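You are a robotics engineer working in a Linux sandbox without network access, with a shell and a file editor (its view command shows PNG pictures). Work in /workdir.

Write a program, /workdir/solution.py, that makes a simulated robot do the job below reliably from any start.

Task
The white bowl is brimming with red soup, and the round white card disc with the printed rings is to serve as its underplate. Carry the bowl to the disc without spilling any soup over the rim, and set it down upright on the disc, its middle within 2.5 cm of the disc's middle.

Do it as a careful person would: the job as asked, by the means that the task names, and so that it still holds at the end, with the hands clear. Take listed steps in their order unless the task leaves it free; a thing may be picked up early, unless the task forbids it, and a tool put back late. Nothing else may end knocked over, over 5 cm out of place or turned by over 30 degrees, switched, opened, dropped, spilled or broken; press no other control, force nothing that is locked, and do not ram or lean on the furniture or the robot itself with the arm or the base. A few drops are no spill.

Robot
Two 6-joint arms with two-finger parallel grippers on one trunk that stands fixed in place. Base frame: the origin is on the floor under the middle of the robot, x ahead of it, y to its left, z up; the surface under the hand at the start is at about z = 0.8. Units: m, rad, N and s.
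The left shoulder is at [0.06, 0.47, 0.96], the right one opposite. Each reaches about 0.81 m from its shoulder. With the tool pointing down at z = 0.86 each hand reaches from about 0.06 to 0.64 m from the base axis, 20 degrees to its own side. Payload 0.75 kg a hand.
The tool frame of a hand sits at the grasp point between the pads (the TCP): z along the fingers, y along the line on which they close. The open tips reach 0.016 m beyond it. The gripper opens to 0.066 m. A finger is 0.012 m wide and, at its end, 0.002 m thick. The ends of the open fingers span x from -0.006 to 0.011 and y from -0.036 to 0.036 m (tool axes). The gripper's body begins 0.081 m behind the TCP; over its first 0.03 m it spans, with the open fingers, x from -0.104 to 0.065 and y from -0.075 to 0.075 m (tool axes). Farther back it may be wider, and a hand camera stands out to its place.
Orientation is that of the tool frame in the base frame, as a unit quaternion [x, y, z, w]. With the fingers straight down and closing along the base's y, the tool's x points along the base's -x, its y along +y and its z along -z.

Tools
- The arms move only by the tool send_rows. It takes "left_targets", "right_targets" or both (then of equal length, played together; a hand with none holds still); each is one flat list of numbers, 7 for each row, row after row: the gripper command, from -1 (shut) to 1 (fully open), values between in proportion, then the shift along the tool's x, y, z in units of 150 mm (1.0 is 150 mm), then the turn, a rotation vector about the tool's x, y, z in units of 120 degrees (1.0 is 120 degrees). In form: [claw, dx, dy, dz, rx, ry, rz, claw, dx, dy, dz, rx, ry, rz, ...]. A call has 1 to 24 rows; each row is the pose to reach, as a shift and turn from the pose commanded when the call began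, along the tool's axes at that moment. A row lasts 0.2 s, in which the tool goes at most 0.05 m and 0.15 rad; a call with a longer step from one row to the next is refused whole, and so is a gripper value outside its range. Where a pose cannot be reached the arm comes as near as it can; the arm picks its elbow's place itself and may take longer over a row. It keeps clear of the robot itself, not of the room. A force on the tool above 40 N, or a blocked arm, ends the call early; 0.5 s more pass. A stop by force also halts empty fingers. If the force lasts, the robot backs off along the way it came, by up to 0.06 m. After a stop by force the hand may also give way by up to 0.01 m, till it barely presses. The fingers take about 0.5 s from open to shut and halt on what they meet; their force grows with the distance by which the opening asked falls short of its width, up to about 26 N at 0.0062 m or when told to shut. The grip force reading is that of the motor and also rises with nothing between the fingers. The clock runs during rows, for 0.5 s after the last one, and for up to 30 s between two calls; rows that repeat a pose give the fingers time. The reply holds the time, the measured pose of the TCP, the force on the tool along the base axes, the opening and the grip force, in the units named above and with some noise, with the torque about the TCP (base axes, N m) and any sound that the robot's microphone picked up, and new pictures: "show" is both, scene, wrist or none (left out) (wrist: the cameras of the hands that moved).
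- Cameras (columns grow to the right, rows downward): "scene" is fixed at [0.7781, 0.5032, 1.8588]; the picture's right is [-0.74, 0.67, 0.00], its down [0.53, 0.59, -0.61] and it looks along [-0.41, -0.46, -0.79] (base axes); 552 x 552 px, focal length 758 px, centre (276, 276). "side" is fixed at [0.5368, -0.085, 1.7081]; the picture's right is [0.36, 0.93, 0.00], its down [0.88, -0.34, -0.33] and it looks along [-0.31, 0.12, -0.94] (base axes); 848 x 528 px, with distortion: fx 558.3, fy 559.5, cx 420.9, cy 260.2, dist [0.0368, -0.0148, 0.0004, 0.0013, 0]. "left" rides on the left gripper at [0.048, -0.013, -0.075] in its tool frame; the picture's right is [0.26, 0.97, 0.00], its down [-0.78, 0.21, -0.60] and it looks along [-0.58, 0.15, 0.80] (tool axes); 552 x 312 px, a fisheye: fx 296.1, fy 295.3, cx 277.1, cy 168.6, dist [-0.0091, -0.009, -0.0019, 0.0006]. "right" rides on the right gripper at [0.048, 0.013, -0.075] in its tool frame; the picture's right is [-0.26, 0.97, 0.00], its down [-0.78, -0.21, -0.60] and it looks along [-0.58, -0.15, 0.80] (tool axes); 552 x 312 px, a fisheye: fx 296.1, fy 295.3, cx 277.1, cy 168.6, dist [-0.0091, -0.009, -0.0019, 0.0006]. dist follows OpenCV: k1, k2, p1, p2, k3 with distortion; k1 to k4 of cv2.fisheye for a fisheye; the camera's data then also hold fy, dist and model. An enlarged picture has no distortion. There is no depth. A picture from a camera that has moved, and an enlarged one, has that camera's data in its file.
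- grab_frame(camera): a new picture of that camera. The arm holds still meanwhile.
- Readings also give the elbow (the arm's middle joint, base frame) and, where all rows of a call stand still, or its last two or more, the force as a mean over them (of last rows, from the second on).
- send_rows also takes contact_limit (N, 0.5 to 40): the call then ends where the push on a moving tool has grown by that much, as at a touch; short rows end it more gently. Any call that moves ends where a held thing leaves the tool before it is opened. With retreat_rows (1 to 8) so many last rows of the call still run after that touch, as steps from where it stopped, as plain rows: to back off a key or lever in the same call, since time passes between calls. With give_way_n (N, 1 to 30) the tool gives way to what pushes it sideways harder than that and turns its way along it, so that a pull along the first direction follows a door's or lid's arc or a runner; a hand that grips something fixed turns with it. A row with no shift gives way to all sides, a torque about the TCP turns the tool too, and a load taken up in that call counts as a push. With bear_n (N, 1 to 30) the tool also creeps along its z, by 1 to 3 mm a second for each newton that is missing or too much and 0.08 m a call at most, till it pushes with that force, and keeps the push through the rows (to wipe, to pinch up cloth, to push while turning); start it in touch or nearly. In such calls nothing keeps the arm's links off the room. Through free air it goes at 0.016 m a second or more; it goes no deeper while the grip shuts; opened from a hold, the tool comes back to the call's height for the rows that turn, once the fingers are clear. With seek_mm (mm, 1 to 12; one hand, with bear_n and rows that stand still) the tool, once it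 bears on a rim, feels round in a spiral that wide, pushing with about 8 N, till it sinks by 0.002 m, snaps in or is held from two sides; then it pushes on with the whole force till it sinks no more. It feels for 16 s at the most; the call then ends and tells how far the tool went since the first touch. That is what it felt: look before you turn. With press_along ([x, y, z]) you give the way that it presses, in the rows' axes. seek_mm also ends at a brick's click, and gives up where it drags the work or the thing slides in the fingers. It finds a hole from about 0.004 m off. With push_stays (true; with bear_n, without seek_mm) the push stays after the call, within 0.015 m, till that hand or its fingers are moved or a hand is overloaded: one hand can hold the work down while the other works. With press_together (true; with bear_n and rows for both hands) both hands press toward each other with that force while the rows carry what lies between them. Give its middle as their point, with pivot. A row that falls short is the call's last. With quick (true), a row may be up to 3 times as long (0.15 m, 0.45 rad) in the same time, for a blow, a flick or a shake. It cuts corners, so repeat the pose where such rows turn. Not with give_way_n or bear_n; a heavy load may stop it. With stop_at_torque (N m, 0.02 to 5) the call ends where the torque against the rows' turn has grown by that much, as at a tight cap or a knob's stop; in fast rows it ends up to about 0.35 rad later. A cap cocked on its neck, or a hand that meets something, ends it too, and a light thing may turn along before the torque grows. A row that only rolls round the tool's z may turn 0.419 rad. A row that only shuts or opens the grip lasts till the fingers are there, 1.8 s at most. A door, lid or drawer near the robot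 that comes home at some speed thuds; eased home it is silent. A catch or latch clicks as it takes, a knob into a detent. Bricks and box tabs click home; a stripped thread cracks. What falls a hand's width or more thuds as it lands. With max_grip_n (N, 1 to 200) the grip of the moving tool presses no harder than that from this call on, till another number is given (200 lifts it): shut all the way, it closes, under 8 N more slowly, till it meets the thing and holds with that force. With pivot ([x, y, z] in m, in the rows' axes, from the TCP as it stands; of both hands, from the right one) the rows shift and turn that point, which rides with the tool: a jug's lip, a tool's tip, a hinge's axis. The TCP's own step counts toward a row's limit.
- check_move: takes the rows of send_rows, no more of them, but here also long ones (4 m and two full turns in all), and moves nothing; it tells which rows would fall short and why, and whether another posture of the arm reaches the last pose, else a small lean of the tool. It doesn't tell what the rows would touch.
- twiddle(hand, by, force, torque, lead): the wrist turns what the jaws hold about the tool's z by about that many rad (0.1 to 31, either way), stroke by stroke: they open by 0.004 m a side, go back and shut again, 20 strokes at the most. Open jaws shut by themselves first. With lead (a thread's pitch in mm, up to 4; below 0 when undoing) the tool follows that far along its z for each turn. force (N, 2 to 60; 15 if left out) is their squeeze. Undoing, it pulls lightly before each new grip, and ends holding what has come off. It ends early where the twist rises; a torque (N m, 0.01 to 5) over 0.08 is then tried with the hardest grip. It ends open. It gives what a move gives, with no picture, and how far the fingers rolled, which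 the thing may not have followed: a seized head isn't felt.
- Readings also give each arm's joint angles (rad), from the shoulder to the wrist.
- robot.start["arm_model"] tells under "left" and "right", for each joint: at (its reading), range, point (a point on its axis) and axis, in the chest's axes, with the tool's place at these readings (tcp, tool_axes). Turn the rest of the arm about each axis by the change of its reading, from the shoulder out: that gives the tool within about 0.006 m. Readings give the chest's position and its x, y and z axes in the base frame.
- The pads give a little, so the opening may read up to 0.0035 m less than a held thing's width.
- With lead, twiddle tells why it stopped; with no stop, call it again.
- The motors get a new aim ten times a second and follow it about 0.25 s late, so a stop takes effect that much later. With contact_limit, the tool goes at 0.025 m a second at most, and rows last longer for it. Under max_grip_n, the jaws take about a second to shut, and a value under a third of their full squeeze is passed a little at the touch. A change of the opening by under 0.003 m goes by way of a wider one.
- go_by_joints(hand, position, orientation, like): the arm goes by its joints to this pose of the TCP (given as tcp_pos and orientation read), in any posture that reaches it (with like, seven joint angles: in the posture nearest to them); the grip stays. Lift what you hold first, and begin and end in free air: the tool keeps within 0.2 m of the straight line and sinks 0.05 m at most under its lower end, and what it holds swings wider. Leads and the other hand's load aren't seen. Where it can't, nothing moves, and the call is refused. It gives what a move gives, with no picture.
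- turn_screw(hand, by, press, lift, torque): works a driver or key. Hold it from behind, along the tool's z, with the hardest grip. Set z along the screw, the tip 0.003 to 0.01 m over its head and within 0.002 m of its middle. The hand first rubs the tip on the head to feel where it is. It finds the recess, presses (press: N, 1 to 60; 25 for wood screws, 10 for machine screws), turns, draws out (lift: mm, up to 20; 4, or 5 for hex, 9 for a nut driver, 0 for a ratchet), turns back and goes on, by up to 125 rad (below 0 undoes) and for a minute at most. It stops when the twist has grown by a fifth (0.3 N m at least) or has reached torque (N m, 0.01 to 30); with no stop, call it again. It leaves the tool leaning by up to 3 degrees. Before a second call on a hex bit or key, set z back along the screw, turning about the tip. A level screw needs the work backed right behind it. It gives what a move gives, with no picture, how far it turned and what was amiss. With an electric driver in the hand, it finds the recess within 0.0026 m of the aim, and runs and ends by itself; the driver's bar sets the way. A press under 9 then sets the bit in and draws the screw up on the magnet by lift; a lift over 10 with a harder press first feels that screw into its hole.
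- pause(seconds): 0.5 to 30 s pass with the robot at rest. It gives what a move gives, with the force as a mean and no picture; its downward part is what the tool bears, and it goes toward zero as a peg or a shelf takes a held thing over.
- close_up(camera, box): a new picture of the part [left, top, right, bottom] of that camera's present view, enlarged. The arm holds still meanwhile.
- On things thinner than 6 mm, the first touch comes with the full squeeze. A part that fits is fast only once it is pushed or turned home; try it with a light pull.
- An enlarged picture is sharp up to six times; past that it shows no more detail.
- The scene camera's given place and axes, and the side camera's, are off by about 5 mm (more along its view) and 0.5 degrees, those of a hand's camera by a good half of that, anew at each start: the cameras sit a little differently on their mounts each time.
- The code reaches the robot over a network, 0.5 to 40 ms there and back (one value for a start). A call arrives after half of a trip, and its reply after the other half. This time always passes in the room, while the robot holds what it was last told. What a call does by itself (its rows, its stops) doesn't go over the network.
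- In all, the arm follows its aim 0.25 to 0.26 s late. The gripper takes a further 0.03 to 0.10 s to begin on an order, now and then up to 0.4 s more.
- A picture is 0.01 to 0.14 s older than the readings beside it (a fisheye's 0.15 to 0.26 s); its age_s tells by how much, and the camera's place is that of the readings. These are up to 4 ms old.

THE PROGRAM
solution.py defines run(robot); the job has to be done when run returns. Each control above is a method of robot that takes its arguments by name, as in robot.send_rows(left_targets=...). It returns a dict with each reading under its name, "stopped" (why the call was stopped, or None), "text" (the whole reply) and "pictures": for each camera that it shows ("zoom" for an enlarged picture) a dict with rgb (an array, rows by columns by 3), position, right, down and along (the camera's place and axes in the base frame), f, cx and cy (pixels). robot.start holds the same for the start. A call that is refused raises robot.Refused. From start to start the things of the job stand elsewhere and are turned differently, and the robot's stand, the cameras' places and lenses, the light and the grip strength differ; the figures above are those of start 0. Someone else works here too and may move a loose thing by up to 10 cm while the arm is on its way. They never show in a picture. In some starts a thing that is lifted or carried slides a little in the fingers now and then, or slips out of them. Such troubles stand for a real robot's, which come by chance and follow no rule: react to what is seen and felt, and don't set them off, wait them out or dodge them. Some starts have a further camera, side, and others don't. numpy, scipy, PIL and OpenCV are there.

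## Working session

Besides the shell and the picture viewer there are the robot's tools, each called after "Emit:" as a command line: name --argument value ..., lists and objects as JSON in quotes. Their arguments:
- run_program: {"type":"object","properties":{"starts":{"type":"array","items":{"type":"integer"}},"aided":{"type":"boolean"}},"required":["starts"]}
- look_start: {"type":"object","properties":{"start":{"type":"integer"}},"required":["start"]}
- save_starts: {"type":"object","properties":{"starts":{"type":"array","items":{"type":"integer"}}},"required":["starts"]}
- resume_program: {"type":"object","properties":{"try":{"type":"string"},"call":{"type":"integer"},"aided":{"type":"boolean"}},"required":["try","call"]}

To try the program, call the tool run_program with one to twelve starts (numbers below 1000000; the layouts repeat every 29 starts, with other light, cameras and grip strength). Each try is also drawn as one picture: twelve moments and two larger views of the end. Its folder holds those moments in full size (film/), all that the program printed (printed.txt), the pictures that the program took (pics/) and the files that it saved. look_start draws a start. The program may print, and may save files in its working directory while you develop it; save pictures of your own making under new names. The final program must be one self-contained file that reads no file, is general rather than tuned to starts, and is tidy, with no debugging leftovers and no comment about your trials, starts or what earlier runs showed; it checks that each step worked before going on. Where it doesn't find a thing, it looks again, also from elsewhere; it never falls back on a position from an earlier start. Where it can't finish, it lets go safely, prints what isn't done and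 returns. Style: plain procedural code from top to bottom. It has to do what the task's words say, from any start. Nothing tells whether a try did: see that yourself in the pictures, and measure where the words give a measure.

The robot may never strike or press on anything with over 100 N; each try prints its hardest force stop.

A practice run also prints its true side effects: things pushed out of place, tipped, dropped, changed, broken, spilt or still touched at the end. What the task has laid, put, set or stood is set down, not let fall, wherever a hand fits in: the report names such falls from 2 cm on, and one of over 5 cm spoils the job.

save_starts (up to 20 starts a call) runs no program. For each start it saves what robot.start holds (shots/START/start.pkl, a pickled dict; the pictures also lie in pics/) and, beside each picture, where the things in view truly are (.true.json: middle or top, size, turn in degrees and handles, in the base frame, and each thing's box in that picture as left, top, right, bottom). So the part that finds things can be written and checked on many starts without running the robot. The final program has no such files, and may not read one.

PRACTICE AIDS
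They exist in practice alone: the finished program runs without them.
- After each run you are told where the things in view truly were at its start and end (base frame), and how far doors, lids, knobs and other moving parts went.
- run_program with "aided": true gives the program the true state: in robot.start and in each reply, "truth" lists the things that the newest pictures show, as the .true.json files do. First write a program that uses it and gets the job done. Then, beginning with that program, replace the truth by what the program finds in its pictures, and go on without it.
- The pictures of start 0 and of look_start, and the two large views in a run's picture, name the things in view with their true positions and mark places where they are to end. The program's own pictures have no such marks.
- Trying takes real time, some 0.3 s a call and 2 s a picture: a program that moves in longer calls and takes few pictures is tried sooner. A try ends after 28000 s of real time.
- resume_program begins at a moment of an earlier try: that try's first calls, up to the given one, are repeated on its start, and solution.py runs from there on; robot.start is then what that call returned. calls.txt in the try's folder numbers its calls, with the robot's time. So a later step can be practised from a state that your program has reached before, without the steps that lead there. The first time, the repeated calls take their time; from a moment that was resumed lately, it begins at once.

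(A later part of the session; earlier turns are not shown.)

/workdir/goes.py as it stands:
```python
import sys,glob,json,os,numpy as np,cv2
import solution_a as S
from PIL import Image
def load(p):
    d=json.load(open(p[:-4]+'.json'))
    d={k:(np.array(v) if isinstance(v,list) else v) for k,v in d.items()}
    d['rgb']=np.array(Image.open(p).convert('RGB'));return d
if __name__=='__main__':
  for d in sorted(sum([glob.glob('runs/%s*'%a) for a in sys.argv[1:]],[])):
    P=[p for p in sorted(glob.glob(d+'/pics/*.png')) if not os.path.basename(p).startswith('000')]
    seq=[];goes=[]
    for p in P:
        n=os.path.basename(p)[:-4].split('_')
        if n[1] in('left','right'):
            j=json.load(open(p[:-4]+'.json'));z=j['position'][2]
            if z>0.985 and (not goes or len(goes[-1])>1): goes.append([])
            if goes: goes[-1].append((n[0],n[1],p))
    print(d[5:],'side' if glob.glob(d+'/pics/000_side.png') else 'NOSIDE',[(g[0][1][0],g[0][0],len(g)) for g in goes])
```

Emit:
run_program --starts '[84,85,86,87,88,89,90,91,92,93,94,95]' --aided false

```text
start 84: the program ran to its end; ended at 176 s after 161 calls; force stops 0; side effects: none; picture: runs/035_start84/film.png
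truly, at the start (base frame, m): bead bowl middle [0.297, -0.178, 0.826], turned -27.0 degrees; braiding disc middle [0.446, 0.168, 0.801], turned 12.0 degrees; steel bench block middle [0.545, -0.42, 0.81], turned -85.0 degrees; gift box lid middle [0.545, 0.405, 0.824], turned -86.0 degrees; copper blank middle [0.615, -0.425, 0.801], turned -90.0 degrees; leather tag middle [0.662, -0.374, 0.801], turned -96.0 degrees; gift box middle [0.545, 0.405, 0.815], turned -86.0 degrees; eye pin bag middle [0.718, -0.058, 0.801], turned -90.0 degrees; crimp bead packet middle [0.695, 0.004, 0.802], turned -90.0 degrees; leather tag middle [0.7, -0.37, 0.801], turned -82.0 degrees; rubber stamp middle [0.54, -0.53, 0.839], turned -10.0 degrees; eye pin bag zip middle [0.738, -0.06, 0.801], turned to -0.0 degrees (shut 0.0, open 80.0); toggle bar middle [0.731, -0.001, 0.802], turned -90.0 degrees; green bag zip middle [0.769, -0.087, 0.809], turned to -0.0 degrees (shut 0.0, open 80.0); cord hank middle [0.757, -0.049, 0.807], turned -90.0 degrees; green zip bag middle [0.762, -0.059, 0.807], turned -90.0 degrees
truly, at the end (base frame, m): bead bowl middle [0.446, 0.164, 0.827], turned 2.0 degrees; braiding disc middle [0.448, 0.167, 0.801], turned 13.0 degrees; chasing hammer middle [0.273, -0.647, 0.812], turned 88.0 degrees; gift box lid middle [0.545, 0.405, 0.824], turned -86.0 degrees; order card middle [0.385, -0.585, 0.8], turned -87.0 degrees; gift box middle [0.545, 0.405, 0.815], turned -86.0 degrees; rubber stamp middle [0.54, -0.53, 0.839], turned -10.0 degrees; steel bench block middle [0.545, -0.42, 0.81], turned -85.0 degrees; silver bangle middle [0.545, 0.58, 0.804], turned -90.0 degrees; copper blank middle [0.615, -0.425, 0.801], turned -90.0 degrees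; silver ring middle [0.615, 0.58, 0.803], turned -90.0 degrees; dip dish middle [0.655, 0.35, 0.815], turned -90.0 degrees; ink pad middle [0.39, -0.735, 0.808], turned 0.0 degrees
truly, parts that move: eye pin bag zip turns from 0 (shut) to 80 (open) degrees: -0 at the start, -0 to -0 on the way, -0 at the end; green bag zip turns from 0 (shut) to 80 (open) degrees: -0 at the start, -0 to -0 on the way, -0 at the end; spray bottle trigger turns from 0 (shut) to 20 (open) degrees: -0 at the start, -0 to -0 on the way, -0 at the end; dark bracelet last link turns from 0 (shut) to 100 (open) degrees: -0 at the start, -0 to -0 on the way, -0 at the end; tweezer leg turns from 0 (shut) to 8 (open) degrees: -0 at the start, -0 to -0 on the way, -0 at the end; head pin bag zip turns from 0 (shut) to 80 (open) degrees: -0 at the start, -0 to -0 on the way, -0 at the end
The bowl stands on the disc, about 3 mm from its middle.

start 85: the program ran to its end; ended at 102 s after 93 calls; force stops 0; side effects: none; picture: runs/035_start85/film.png
truly, at the start (base frame, m): bead bowl middle [0.334, -0.144, 0.826], turned -156.0 degrees; braiding disc middle [0.483, 0.045, 0.801], turned 130.0 degrees; gift box lid middle [0.545, 0.255, 0.824], turned -86.0 degrees; gift box middle [0.545, 0.255, 0.815], turned -86.0 degrees; crimp bead packet middle [0.695, -0.146, 0.802], turned -90.0 degrees; eye pin bag middle [0.717, -0.208, 0.801], turned -90.0 degrees; crimp tube packet middle [0.703, -0.068, 0.804], turned -90.0 degrees; drop earring middle [0.72, -0.121, 0.806], turned -90.0 degrees; spray bottle trigger middle [0.342, 0.525, 1.025], turned to -0.0 degrees (shut 0.0, open 20.0); toggle bar middle [0.731, -0.151, 0.802], turned -90.0 degrees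; eye pin bag zip middle [0.738, -0.21, 0.801], turned to -0.0 degrees (shut 0.0, open 80.0); dark bracelet last link middle [0.745, -0.167, 0.802], turned to -0.0 degrees (shut 0.0, open 100.0)
truly, at the end (base frame, m): bead bowl middle [0.486, 0.048, 0.827], turned -152.0 degrees; braiding disc middle [0.486, 0.047, 0.801], turned 130.0 degrees; spray bottle trigger middle [0.342, 0.525, 1.025], turned to -0.0 degrees (shut 0.0, open 20.0); spray bottle middle [0.305, 0.525, 0.935], turned 180.0 degrees; sponge middle [0.415, 0.525, 0.816]; measuring jug middle [0.335, 0.67, 0.872], turned 110.0 degrees; silver bangle middle [0.545, 0.43, 0.804], turned -90.0 degrees; gift box lid middle [0.545, 0.255, 0.824], turned -86.0 degrees; steel bench block middle [0.545, -0.57, 0.81], turned -85.0 degrees; gift box middle [0.545, 0.255, 0.815], turned -86.0 degrees; resin pendant middle [0.613, 0.373, 0.803], turned -30.0 degrees; silver ring middle [0.615, 0.43, 0.803], turned -90.0 degrees; rubber stamp middle [0.54, -0.68, 0.839], turned -10.0 degrees; chasing hammer middle [0.273, -0.797, 0.812], turned 88.0 degrees; order card middle [0.385, -0.735, 0.8], turned -87.0 degrees; copper blank middle [0.615, -0.575, 0.801], turned -90.0 degrees
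truly, parts that move: spray bottle trigger turns from 0 (shut) to 20 (open) degrees: -0 at the start, -0 to -0 on the way, -0 at the end; eye pin bag zip turns from 0 (shut) to 80 (open) degrees: -0 at the start, -0 to -0 on the way, -0 at the end; dark bracelet last link turns from 0 (shut) to 100 (open) degrees: -0 at the start, -0 to -0 on the way, -0 at the end; tweezer leg turns from 0 (shut) to 8 (open) degrees: -0 at the start, -0 to -0 on the way, -0 at the end; head pin bag zip turns from 0 (shut) to 80 (open) degrees: -0 at the start, -0 to -0 on the way, -0 at the end
The bowl stands on the disc, about 3 mm from its middle.

start 86: the program ran to its end; ended at 102 s after 90 calls; force stops 0; side effects: none; picture: runs/035_start86/film.png
truly, at the start (base frame, m): bead bowl middle [0.45, -0.068, 0.826], turned 19.0 degrees; braiding disc middle [0.502, 0.102, 0.801], turned 65.0 degrees; crimp bead packet middle [0.695, -0.096, 0.802], turned -90.0 degrees; gift box lid middle [0.545, 0.305, 0.824], turned -86.0 degrees; eye pin bag middle [0.717, -0.158, 0.801], turned -90.0 degrees; gift box middle [0.545, 0.305, 0.815], turned -86.0 degrees; crimp tube packet middle [0.703, -0.018, 0.804], turned -90.0 degrees; drop earring middle [0.72, -0.071, 0.806], turned -90.0 degrees; toggle bar middle [0.731, -0.101, 0.802], turned -90.0 degrees
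truly, at the end (base frame, m): bead bowl middle [0.505, 0.101, 0.827], turned 41.0 degrees; braiding disc middle [0.505, 0.1, 0.801], turned 65.0 degrees; spray bottle middle [0.305, 0.575, 0.935], turned 180.0 degrees; sponge middle [0.415, 0.575, 0.816]; gift box lid middle [0.545, 0.305, 0.824], turned -86.0 degrees; measuring jug middle [0.335, 0.72, 0.872], turned 110.0 degrees; silver bangle middle [0.545, 0.48, 0.804], turned -90.0 degrees; steel bench block middle [0.545, -0.52, 0.81], turned -85.0 degrees; gift box middle [0.545, 0.305, 0.815], turned -86.0 degrees; chasing hammer middle [0.273, -0.747, 0.812], turned 88.0 degrees; order card middle [0.385, -0.685, 0.8], turned -87.0 degrees; rubber stamp middle [0.54, -0.63, 0.839], turned -10.0 degrees; resin pendant middle [0.613, 0.423, 0.803], turned -30.0 degrees; silver ring middle [0.615, 0.48, 0.803], turned -90.0 degrees; copper blank middle [0.615, -0.525, 0.801], turned -90.0 degrees; copper wire reel middle [0.64, 0.335, 0.81], turned -90.0 degrees
truly, parts that move: spray bottle trigger turns from 0 (shut) to 20 (open) degrees: -0 at the start, -0 to -0 on the way, -0 at the end; tweezer leg turns from 0 (shut) to 8 (open) degrees: -0 at the start, -0 to -0 on the way, -0 at the end; dark bracelet last link turns from 0 (shut) to 100 (open) degrees: -0 at the start, -0 to -0 on the way, -0 at the end; head pin bag zip turns from 0 (shut) to 80 (open) degrees: -0 at the start, -0 to -0 on the way, -0 at the end; eye pin bag zip turns from 0 (shut) to 80 (open) degrees: -0 at the start, -0 to -0 on the way, -0 at the end
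The bowl stands on the disc, about 2 mm from its middle.

start 87: the program ran to its end; ended at 188 s after 156 calls; force stops 0; side effects: none; picture: runs/035_start87/film.png
truly, at the start (base frame, m): bead bowl middle [0.27, -0.028, 0.826], turned 170.0 degrees; braiding disc middle [0.518, 0.04, 0.801], turned 155.0 degrees; gift box lid middle [0.545, 0.355, 0.824], turned -86.0 degrees; gift box middle [0.545, 0.355, 0.815], turned -86.0 degrees; dip dish middle [0.655, 0.3, 0.815], turned -90.0 degrees; crimp bead packet middle [0.695, -0.046, 0.802], turned -90.0 degrees
truly, at the end (base frame, m): bead bowl middle [0.521, 0.036, 0.827], turned -163.0 degrees; braiding disc middle [0.52, 0.038, 0.801], turned 155.0 degrees; spray bottle middle [0.305, 0.625, 0.935], turned 180.0 degrees; gift box lid middle [0.545, 0.355, 0.824], turned -86.0 degrees; sponge middle [0.415, 0.625, 0.816]; chasing hammer middle [0.273, -0.697, 0.812], turned 88.0 degrees; gift box middle [0.545, 0.355, 0.815], turned -86.0 degrees; steel bench block middle [0.545, -0.47, 0.81], turned -85.0 degrees; order card middle [0.385, -0.635, 0.8], turned -87.0 degrees; rubber stamp middle [0.54, -0.58, 0.839], turned -10.0 degrees; copper blank middle [0.615, -0.475, 0.801], turned -90.0 degrees; copper wire reel middle [0.64, 0.385, 0.81], turned -90.0 degrees
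truly, parts that move: dark bracelet last link turns from 0 (shut) to 100 (open) degrees: -0 at the start, -0 to -0 on the way, -0 at the end; eye pin bag zip turns from 0 (shut) to 80 (open) degrees: -0 at the start, -0 to -0 on the way, -0 at the end
The bowl stands on the disc, about 3 mm from its middle.

start 88: the program ran to its end; ended at 188 s after 169 calls; force stops 0; side effects: none; picture: runs/035_start88/film.png
truly, at the start (base frame, m): bead bowl middle [0.402, -0.252, 0.826], turned -108.0 degrees; braiding disc middle [0.446, 0.139, 0.801], turned 28.0 degrees; gift box lid middle [0.545, 0.305, 0.824], turned -86.0 degrees; gift box middle [0.545, 0.305, 0.815], turned -86.0 degrees; dip dish middle [0.655, 0.25, 0.815], turned -90.0 degrees; crimp tube packet middle [0.703, -0.018, 0.804], turned -90.0 degrees; tweezers middle [0.712, 0.107, 0.803], turned -90.0 degrees; head pin bag middle [0.731, 0.055, 0.803], turned -90.0 degrees; tweezer leg middle [0.723, 0.109, 0.803], turned to -0.0 degrees (shut 0.0, open 8.0); crimp bead packet middle [0.695, -0.096, 0.802], turned -90.0 degrees; drop earring middle [0.72, -0.071, 0.806], turned -90.0 degrees
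truly, at the end (base frame, m): bead bowl middle [0.448, 0.138, 0.827], turned -78.0 degrees; braiding disc middle [0.447, 0.138, 0.801], turned 28.0 degrees; spray bottle middle [0.305, 0.575, 0.935], turned 180.0 degrees; sponge middle [0.415, 0.575, 0.816]; gift box lid middle [0.545, 0.305, 0.824], turned -86.0 degrees; measuring jug middle [0.335, 0.72, 0.872], turned 110.0 degrees; silver bangle middle [0.545, 0.48, 0.804], turned -90.0 degrees; gift box middle [0.545, 0.305, 0.815], turned -86.0 degrees; steel bench block middle [0.545, -0.52, 0.81], turned -85.0 degrees; chasing hammer middle [0.273, -0.747, 0.812], turned 88.0 degrees; order card middle [0.385, -0.685, 0.8], turned -87.0 degrees; rubber stamp middle [0.54, -0.63, 0.839], turned -10.0 degrees; copper blank middle [0.615, -0.525, 0.801], turned -90.0 degrees; copper wire reel middle [0.64, 0.335, 0.81], turned -90.0 degrees
truly, parts that move: tweezer leg turns from 0 (shut) to 8 (open) degrees: -0 at the start, -0 to -0 on the way, -0 at the end; eye pin bag zip turns from 0 (shut) to 80 (open) degrees: -0 at the start, -0 to -0 on the way, -0 at the end; dark bracelet last link turns from 0 (shut) to 100 (open) degrees: -0 at the start, -0 to -0 on the way, -0 at the end; head pin bag zip turns from 0 (shut) to 80 (open) degrees: -0 at the start, -0 to -0 on the way, -0 at the end; amber bracelet first link turns from 0 (shut) to 100 (open) degrees: -0 at the start, -0 to -0 on the way, -0 at the end
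The bowl stands on the disc, about 2 mm from its middle.

start 89: the program ran to its end; ended at 92 s after 80 calls; force stops 0; side effects: none; picture: runs/035_start89/film.png
truly, at the start (base frame, m): bead bowl middle [0.386, 0.08, 0.826], turned 91.0 degrees; braiding disc middle [0.507, 0.208, 0.801], turned 88.0 degrees; gift box lid middle [0.545, 0.405, 0.824], turned -86.0 degrees; gift box middle [0.545, 0.405, 0.815], turned -86.0 degrees; spray bottle trigger middle [0.342, 0.675, 1.025], turned to -0.0 degrees (shut 0.0, open 20.0); spray bottle middle [0.305, 0.675, 0.935], turned -180.0 degrees; dip dish middle [0.655, 0.35, 0.815], turned -90.0 degrees; crimp bead packet middle [0.695, 0.004, 0.802], turned -90.0 degrees; copper wire reel middle [0.64, 0.435, 0.81], turned -90.0 degrees; eye pin bag middle [0.718, -0.058, 0.801], turned -90.0 degrees; silver bangle middle [0.545, 0.58, 0.804], turned -90.0 degrees; resin pendant middle [0.613, 0.523, 0.803], turned -30.0 degrees; crimp tube packet middle [0.703, 0.082, 0.804], turned -90.0 degrees; drop earring middle [0.72, 0.03, 0.806], turned -90.0 degrees; toggle bar middle [0.731, -0.001, 0.802], turned -90.0 degrees
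truly, at the end (base frame, m): bead bowl middle [0.51, 0.207, 0.827], turned 115.0 degrees; braiding disc middle [0.508, 0.208, 0.801], turned 89.0 degrees; spray bottle middle [0.305, 0.675, 0.935], turned -180.0 degrees; chasing hammer middle [0.273, -0.647, 0.812], turned 88.0 degrees; order card middle [0.385, -0.585, 0.8], turned -87.0 degrees; gift box lid middle [0.545, 0.405, 0.824], turned -86.0 degrees; gift box middle [0.545, 0.405, 0.815], turned -86.0 degrees; rubber stamp middle [0.54, -0.53, 0.839], turned -10.0 degrees; steel bench block middle [0.545, -0.42, 0.81], turned -85.0 degrees; sponge middle [0.415, 0.675, 0.816]; silver bangle middle [0.545, 0.58, 0.804], turned -90.0 degrees; copper blank middle [0.615, -0.425, 0.801], turned -90.0 degrees; resin pendant middle [0.613, 0.523, 0.803], turned -30.0 degrees; copper wire reel middle [0.64, 0.435, 0.81], turned -90.0 degrees; silver ring middle [0.615, 0.58, 0.803], turned -90.0 degrees; dip dish middle [0.655, 0.35, 0.815], turned -90.0 degrees
truly, parts that move: spray bottle trigger turns from 0 (shut) to 20 (open) degrees: -0 at the start, -0 to -0 on the way, -0 at the end; tweezer leg turns from 0 (shut) to 8 (open) degrees: -0 at the start, -0 to -0 on the way, -0 at the end; head pin bag zip turns from 0 (shut) to 80 (open) degrees: -0 at the start, -0 to -0 on the way, -0 at the end
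The bowl stands on the disc, about 1 mm from its middle.

start 90: the program ran to its end; ended at 131 s after 127 calls; force stops 0; side effects: none; picture: runs/035_start90/film.png
truly, at the start (base frame, m): bead bowl middle [0.259, -0.057, 0.826], turned 136.0 degrees; braiding disc middle [0.515, 0.055, 0.801], turned 179.0 degrees; gift box lid middle [0.545, 0.355, 0.824], turned -86.0 degrees; gift box middle [0.545, 0.355, 0.815], turned -86.0 degrees; dip dish middle [0.655, 0.3, 0.815], turned -90.0 degrees; copper wire reel middle [0.64, 0.385, 0.81], turned -90.0 degrees; tweezers middle [0.712, 0.157, 0.803], turned -90.0 degrees; head pin middle [0.713, 0.112, 0.803], turned -90.0 degrees; head pin middle [0.715, 0.107, 0.803], turned -90.0 degrees; tweezer leg middle [0.723, 0.159, 0.803], turned to -0.0 degrees (shut 0.0, open 8.0); head pin middle [0.715, 0.104, 0.803], turned -90.0 degrees; head pin bag middle [0.731, 0.105, 0.803], turned -90.0 degrees; crimp tube packet middle [0.703, 0.032, 0.804], turned -90.0 degrees; resin pendant middle [0.613, 0.473, 0.803], turned -30.0 degrees; silver bangle middle [0.545, 0.53, 0.804], turned -90.0 degrees; spray bottle trigger middle [0.342, 0.625, 1.025], turned to -0.0 degrees (shut 0.0, open 20.0)
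truly, at the end (base frame, m): bead bowl middle [0.524, 0.054, 0.827], turned 162.0 degrees; braiding disc middle [0.517, 0.053, 0.801], turned 179.0 degrees; spray bottle trigger middle [0.342, 0.625, 1.025], turned to -0.0 degrees (shut 0.0, open 20.0); spray bottle middle [0.305, 0.625, 0.935], turned 180.0 degrees; gift box lid middle [0.545, 0.355, 0.824], turned -86.0 degrees; sponge middle [0.415, 0.625, 0.816]; chasing hammer middle [0.273, -0.697, 0.812], turned 88.0 degrees; steel bench block middle [0.545, -0.47, 0.81], turned -85.0 degrees; gift box middle [0.545, 0.355, 0.815], turned -86.0 degrees; order card middle [0.385, -0.635, 0.8], turned -87.0 degrees; rubber stamp middle [0.54, -0.58, 0.839], turned -10.0 degrees; silver bangle middle [0.545, 0.53, 0.804], turned -90.0 degrees; measuring jug middle [0.335, 0.77, 0.872], turned 110.0 degrees; resin pendant middle [0.613, 0.473, 0.803], turned -30.0 degrees; copper blank middle [0.615, -0.475, 0.801], turned -90.0 degrees; silver ring middle [0.615, 0.53, 0.803], turned -90.0 degrees
truly, parts that move: tweezer leg turns from 0 (shut) to 8 (open) degrees: -0 at the start, -0 to -0 on the way, -0 at the end; spray bottle trigger turns from 0 (shut) to 20 (open) degrees: -0 at the start, -0 to -0 on the way, -0 at the end
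The bowl stands on the disc, about 6 mm from its middle.

start 91: the program ran to its end; ended at 245 s after 202 calls; force stops 0; side effects: none; picture: runs/035_start91/film.png
truly, at the start (base frame, m): bead bowl middle [0.466, -0.122, 0.826], turned 65.0 degrees; braiding disc middle [0.531, 0.119, 0.801], turned 102.0 degrees; gift box lid middle [0.545, 0.355, 0.824], turned -86.0 degrees; gift box middle [0.545, 0.355, 0.815], turned -86.0 degrees; dip dish middle [0.655, 0.3, 0.815], turned -90.0 degrees; crimp bead packet middle [0.695, -0.046, 0.802], turned -90.0 degrees; crimp tube packet middle [0.703, 0.032, 0.804], turned -90.0 degrees; eye pin bag middle [0.717, -0.108, 0.801], turned -90.0 degrees; tweezers middle [0.712, 0.157, 0.803], turned -90.0 degrees; tweezer leg middle [0.723, 0.159, 0.803], turned to -0.0 degrees (shut 0.0, open 8.0); head pin bag middle [0.731, 0.105, 0.803], turned -90.0 degrees; steel bench block middle [0.545, -0.47, 0.81], turned -85.0 degrees; drop earring middle [0.72, -0.021, 0.806], turned -90.0 degrees; copper wire reel middle [0.64, 0.385, 0.81], turned -90.0 degrees
truly, at the end (base frame, m): bead bowl middle [0.531, 0.119, 0.827], turned 81.0 degrees; braiding disc middle [0.532, 0.118, 0.801], turned 102.0 degrees; spray bottle middle [0.305, 0.625, 0.935], turned 180.0 degrees; gift box lid middle [0.545, 0.355, 0.824], turned -86.0 degrees; sponge middle [0.415, 0.625, 0.816]; chasing hammer middle [0.273, -0.697, 0.812], turned 88.0 degrees; steel bench block middle [0.545, -0.47, 0.81], turned -85.0 degrees; gift box middle [0.545, 0.355, 0.815], turned -86.0 degrees; order card middle [0.385, -0.635, 0.8], turned -87.0 degrees; rubber stamp middle [0.54, -0.58, 0.839], turned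 -10.0 degrees; resin pendant middle [0.613, 0.473, 0.803], turned -30.0 degrees; measuring jug middle [0.335, 0.77, 0.872], turned 110.0 degrees; copper blank middle [0.615, -0.475, 0.801], turned -90.0 degrees; copper wire reel middle [0.64, 0.385, 0.81], turned -90.0 degrees; silver ring middle [0.615, 0.53, 0.803], turned -90.0 degrees
truly, parts that move: tweezer leg turns from 0 (shut) to 8 (open) degrees: -0 at the start, -0 to -0 on the way, -0 at the end; dark bracelet last link turns from 0 (shut) to 100 (open) degrees: -0 at the start, -0 to -0 on the way, -0 at the end; green bag zip turns from 0 (shut) to 80 (open) degrees: -0 at the start, -0 to -0 on the way, -0 at the end; eye pin bag zip turns from 0 (shut) to 80 (open) degrees: -0 at the start, -0 to -0 on the way, -0 at the end; earring hook turns from 0 (shut) to 80 (open) degrees: 0 at the start, 0 to 0 on the way, 0 at the end; head pin bag zip turns from 0 (shut) to 80 (open) degrees: -0 at the start, -0 to -0 on the way, -0 at the end
The bowl stands on the disc, about 1 mm from its middle.

start 92: the program ran to its end; ended at 96 s after 85 calls; force stops 0; side effects: none; picture: runs/035_start92/film.png
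truly, at the start (base frame, m): bead bowl middle [0.457, -0.06, 0.826], turned -154.0 degrees; braiding disc middle [0.499, 0.096, 0.801], turned 58.0 degrees; gift box lid middle [0.545, 0.355, 0.824], turned -86.0 degrees; gift box middle [0.545, 0.355, 0.815], turned -86.0 degrees; dip dish middle [0.655, 0.3, 0.815], turned -90.0 degrees; copper wire reel middle [0.64, 0.385, 0.81], turned -90.0 degrees; spray bottle trigger middle [0.342, 0.625, 1.025], turned to -0.0 degrees (shut 0.0, open 20.0); crimp bead packet middle [0.695, -0.046, 0.802], turned -90.0 degrees; eye pin bag middle [0.717, -0.108, 0.801], turned -90.0 degrees; resin pendant middle [0.613, 0.473, 0.803], turned -30.0 degrees; crimp tube packet middle [0.703, 0.032, 0.804], turned -90.0 degrees; tweezers middle [0.712, 0.157, 0.803], turned -90.0 degrees; silver bangle middle [0.545, 0.53, 0.804], turned -90.0 degrees; tweezer leg middle [0.723, 0.159, 0.803], turned to -0.0 degrees (shut 0.0, open 8.0); spray bottle middle [0.305, 0.625, 0.935], turned 180.0 degrees
truly, at the end (base frame, m): bead bowl middle [0.502, 0.096, 0.827], turned -138.0 degrees; braiding disc middle [0.5, 0.095, 0.801], turned 58.0 degrees; spray bottle trigger middle [0.342, 0.625, 1.025], turned to -0.0 degrees (shut 0.0, open 20.0); spray bottle middle [0.305, 0.625, 0.935], turned 180.0 degrees; gift box lid middle [0.545, 0.355, 0.824], turned -86.0 degrees; sponge middle [0.415, 0.625, 0.816]; chasing hammer middle [0.273, -0.697, 0.812], turned 88.0 degrees; gift box middle [0.545, 0.355, 0.815], turned -86.0 degrees; steel bench block middle [0.545, -0.47, 0.81], turned -85.0 degrees; order card middle [0.385, -0.635, 0.8], turned -87.0 degrees; silver bangle middle [0.545, 0.53, 0.804], turned -90.0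 degrees; rubber stamp middle [0.54, -0.58, 0.839], turned -10.0 degrees; measuring jug middle [0.335, 0.77, 0.872], turned 110.0 degrees; resin pendant middle [0.613, 0.473, 0.803], turned -30.0 degrees; copper blank middle [0.615, -0.475, 0.801], turned -90.0 degrees; silver ring middle [0.615, 0.53, 0.803], turned -90.0 degrees
truly, parts that move: spray bottle trigger turns from 0 (shut) to 20 (open) degrees: -0 at the start, -0 to -0 on the way, -0 at the end; tweezer leg turns from 0 (shut) to 8 (open) degrees: -0 at the start, -0 to -0 on the way, -0 at the end; head pin bag zip turns from 0 (shut) to 80 (open) degrees: -0 at the start, -0 to -0 on the way, -0 at the end; dark bracelet second link turns from 0 (shut) to 100 (open) degrees: 0 at the start, 0 to 0 on the way, 0 at the end; dark bracelet last link turns from 0 (shut) to 100 (open) degrees: -0 at the start, -0 to -0 on the way, -0 at the end; eye pin bag zip turns from 0 (shut) to 80 (open) degrees: -0 at the start, -0 to -0 on the way, -0 at the end; green bag zip turns from 0 (shut) to 80 (open) degrees: -0 at the start, -0 to -0 on the way, -0 at the end; amber bracelet second link turns from 0 (shut) to 100 (open) degrees: -0 at the start, -0 to -0 on the way, -0 at the end
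The bowl stands on the disc, about 2 mm from its middle.

start 93: the program ran to its end; ended at 182 s after 156 calls; force stops 0; side effects: none; picture: runs/035_start93/film.png
truly, at the start (base frame, m): bead bowl middle [0.37, 0.014, 0.826], turned 68.0 degrees; braiding disc middle [0.5, 0.17, 0.801], turned -128.0 degrees; gift box lid middle [0.545, 0.355, 0.824], turned -86.0 degrees; gift box middle [0.545, 0.355, 0.815], turned -86.0 degrees; dip dish middle [0.655, 0.3, 0.815], turned -90.0 degrees; copper wire reel middle [0.64, 0.385, 0.81], turned -90.0 degrees; spray bottle middle [0.305, 0.625, 0.935], turned 180.0 degrees; silver bangle middle [0.545, 0.53, 0.804], turned -90.0 degrees; resin pendant middle [0.613, 0.473, 0.803], turned -30.0 degrees; sponge middle [0.415, 0.625, 0.816]; tweezers middle [0.712, 0.157, 0.803], turned -90.0 degrees; tweezer leg middle [0.723, 0.159, 0.803], turned to -0.0 degrees (shut 0.0, open 8.0)
truly, at the end (base frame, m): bead bowl middle [0.502, 0.172, 0.827], turned 87.0 degrees; braiding disc middle [0.501, 0.169, 0.801], turned -128.0 degrees; spray bottle middle [0.305, 0.625, 0.935], turned 180.0 degrees; gift box lid middle [0.545, 0.355, 0.824], turned -86.0 degrees; sponge middle [0.415, 0.625, 0.816]; gift box middle [0.545, 0.355, 0.815], turned -86.0 degrees; chasing hammer middle [0.273, -0.697, 0.812], turned 88.0 degrees; steel bench block middle [0.545, -0.47, 0.81], turned -85.0 degrees; order card middle [0.385, -0.635, 0.8], turned -87.0 degrees; silver bangle middle [0.545, 0.53, 0.804], turned -90.0 degrees; rubber stamp middle [0.54, -0.58, 0.839], turned -10.0 degrees; resin pendant middle [0.613, 0.473, 0.803], turned -30.0 degrees; measuring jug middle [0.335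, 0.77, 0.872], turned 110.0 degrees; copper blank middle [0.615, -0.475, 0.801], turned -90.0 degrees; copper wire reel middle [0.64, 0.385, 0.81], turned -90.0 degrees; silver ring middle [0.615, 0.53, 0.803], turned -90.0 degrees
truly, parts that move: tweezer leg turns from 0 (shut) to 8 (open) degrees: -0 at the start, -0 to -0 on the way, -0 at the end; head pin bag zip turns from 0 (shut) to 80 (open) degrees: -0 at the start, -0 to -0 on the way, -0 at the end; amber bracelet first link turns from 0 (shut) to 100 (open) degrees: -0 at the start, -0 to -0 on the way, -0 at the end
The bowl stands on the disc, about 2 mm from its middle.

start 94: the program ran to its end; ended at 112 s after 104 calls; force stops 0; side effects: none; picture: runs/035_start94/film.png
truly, at the start (base frame, m): bead bowl middle [0.407, -0.082, 0.826], turned 46.0 degrees; braiding disc middle [0.453, 0.121, 0.801], turned -49.0 degrees; gift box lid middle [0.545, 0.355, 0.824], turned -86.0 degrees; gift box middle [0.545, 0.355, 0.815], turned -86.0 degrees; crimp bead packet middle [0.695, -0.046, 0.802], turned -90.0 degrees; eye pin bag middle [0.718, -0.108, 0.801], turned -90.0 degrees; dip dish middle [0.655, 0.3, 0.815], turned -90.0 degrees
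truly, at the end (base frame, m): bead bowl middle [0.455, 0.12, 0.827], turned 60.0 degrees; braiding disc middle [0.454, 0.12, 0.801], turned -49.0 degrees; spray bottle middle [0.305, 0.625, 0.935], turned -180.0 degrees; gift box lid middle [0.545, 0.355, 0.824], turned -86.0 degrees; chasing hammer middle [0.273, -0.697, 0.812], turned 88.0 degrees; steel bench block middle [0.545, -0.47, 0.81], turned -85.0 degrees; gift box middle [0.545, 0.355, 0.815], turned -86.0 degrees; order card middle [0.385, -0.635, 0.8], turned -87.0 degrees; silver bangle middle [0.545, 0.53, 0.804], turned -90.0 degrees; rubber stamp middle [0.54, -0.58, 0.839], turned -10.0 degrees; resin pendant middle [0.613, 0.473, 0.803], turned -30.0 degrees; copper blank middle [0.615, -0.475, 0.801], turned -90.0 degrees; silver ring middle [0.615, 0.53, 0.803], turned -90.0 degrees; copper wire reel middle [0.64, 0.385, 0.81], turned -90.0 degrees
truly, parts that move: spray bottle trigger turns from 0 (shut) to 20 (open) degrees: -0 at the start, -0 to -0 on the way, -0 at the end; tweezer leg turns from 0 (shut) to 8 (open) degrees: -0 at the start, -0 to -0 on the way, -0 at the end; head pin bag zip turns from 0 (shut) to 80 (open) degrees: -0 at the start, -0 to -0 on the way, -0 at the end; eye pin bag zip turns from 0 (shut) to 80 (open) degrees: -0 at the start, -0 to -0 on the way, -0 at the end; green bag zip turns from 0 (shut) to 80 (open) degrees: -0 at the start, -0 to -0 on the way, -0 at the end; dark bracelet last link turns from 0 (shut) to 100 (open) degrees: -0 at the start, -0 to -0 on the way, -0 at the end; amber bracelet first link turns from 0 (shut) to 100 (open) degrees: -0 at the start, -0 to -0 on the way, -0 at the end
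The bowl stands on the disc, about 2 mm from its middle.

start 95: the program ran to its end; ended at 182 s after 158 calls; force stops 0; side effects: none; picture: runs/035_start95/film.png
truly, at the start (base frame, m): bead bowl middle [0.449, -0.158, 0.826], turned -83.0 degrees; braiding disc middle [0.504, 0.073, 0.801], turned 33.0 degrees; steel bench block middle [0.545, -0.42, 0.81], turned -85.0 degrees; gift box lid middle [0.545, 0.405, 0.824], turned -86.0 degrees; gift box middle [0.545, 0.405, 0.815], turned -86.0 degrees; copper blank middle [0.615, -0.425, 0.801], turned -90.0 degrees; leather tag middle [0.662, -0.374, 0.801], turned -96.0 degrees; crimp tube packet middle [0.703, 0.082, 0.804], turned -90.0 degrees; rubber stamp middle [0.54, -0.53, 0.839], turned -10.0 degrees; dip dish middle [0.655, 0.35, 0.815], turned -90.0 degrees; crimp bead packet middle [0.695, 0.004, 0.802], turned -90.0 degrees; leather tag middle [0.7, -0.37, 0.801], turned -82.0 degrees; head pin bag middle [0.731, 0.155, 0.803], turned -90.0 degrees; tweezers middle [0.712, 0.207, 0.803], turned -90.0 degrees; eye pin bag middle [0.718, -0.058, 0.801], turned -90.0 degrees; tweezer leg middle [0.723, 0.209, 0.803], turned to -0.0 degrees (shut 0.0, open 8.0)
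truly, at the end (base frame, m): bead bowl middle [0.506, 0.068, 0.827], turned -62.0 degrees; braiding disc middle [0.509, 0.07, 0.801], turned 34.0 degrees; chasing hammer middle [0.273, -0.647, 0.812], turned 88.0 degrees; order card middle [0.385, -0.585, 0.8], turned -87.0 degrees; rubber stamp middle [0.54, -0.53, 0.839], turned -10.0 degrees; steel bench block middle [0.545, -0.42, 0.81], turned -85.0 degrees; copper blank middle [0.615, -0.425, 0.801], turned -90.0 degrees; dip dish middle [0.655, 0.35, 0.815], turned -90.0 degrees; ink pad middle [0.39, -0.735, 0.808], turned 0.0 degrees
truly, parts that move: tweezer leg turns from 0 (shut) to 8 (open) degrees: -0 at the start, -0 to -0 on the way, -0 at the end; green bag zip turns from 0 (shut) to 80 (open) degrees: -0 at the start, -0 to -0 on the way, -0 at the end; eye pin bag zip turns from 0 (shut) to 80 (open) degrees: -0 at the start, -0 to -0 on the way, -0 at the end; dark bracelet last link turns from 0 (shut) to 100 (open) degrees: -0 at the start, -0 to -0 on the way, -0 at the end; earring hook turns from 0 (shut) to 80 (open) degrees: 0 at the start, 0 to 0 on the way, 0 at the end
The bowl stands on the disc, about 5 mm from its middle.
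```

```bash
cd /workdir; python3 goes.py 035 | cut -c5-; python3 seat3.py 035 | tr -s ' ' | tr -d '\n' | sed 's/035_start/\n/g'
```

```text
start84 side [('r', '008', 16), ('l', '094', 17)]
start85 side [('r', '008', 19)]
start86 side [('l', '010', 19)]
start87 side [('l', '009', 13), ('l', '072', 23)]
start88 side [('r', '009', 18), ('l', '104', 18)]
start89 side [('l', '009', 16)]
start90 side [('l', '010', 33)]
start91 side [('r', '009', 15), ('l', '090', 11), ('l', '147', 17)]
start92 side [('l', '010', 17)]
start93 side [('l', '009', 13), ('l', '075', 23)]
start94 side [('l', '010', 23)]
start95 side [('r', '009', 19), ('l', '102', 16)]

84  r008: 1 2 4 5 11 6 7 8 8 5 1 1 -0  l094: 1 2 2 4 7 9 9 9 9 8 9 4 3 4
85  r008: 0 0 1 3 7 7 6 8 7 6 7 7 6 1 0 1
86  l010: 1 -2 -2 -0 1 5 7 8 10 10 10 9 4 -1 -2 -2
87  l009: 0 -1 0 0 2 1!10@044 1 -0 0 -0  l072: -1 -2 -1 -1 0 2 5 6 7 7 3 5 7 8 5 5 1 -1 -2 -1
88  r009: 0 1 3 6 6 8 9 7 9 8 8 4 2 2 2  l104: 1 -1 -0 0 1 3 8 9 9 10 9 6 2 1 1
89  l009: 1 1 2 6 6 8 7 7 10 6 1 1 1
90  l010: 0 1 1 2 2 3 6 8 9 10 7 9 9 8 8 10 10 10 6 6 6 3 2 3 2 2 2 2 2 2
91  r009: 2 3 4 5 8 7 8 8 8 3 3 2  l090: 0 2 0!7@117 -0 1 -1 -1 -1  l147: 0 -1 -0 0 4 4 8 5 10 9 8 1 1 1
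92  l010: -1 1 5 2 5 10 9 9 8 5 2 -0 -0 -0
93  l009: -1 -0 0 1 3 5 6!8@049 -1 -1 -1  l075: -0 -0 -1 -1!6@103 0 3 4 7 6 9 8 8 3 6 9 7 4 1 1 1
94  l010: 0 1 1 1 2 3 4 6 9 11 10 10 8 10 9 9 5 3 3 3
95  r009: -1 -2 -1 -1 1 5 8 6 8 7 8 3 -0 -3 -3 -3  l102: 0 1 2 5 7 6 6 11 6 3 1 1 2
```

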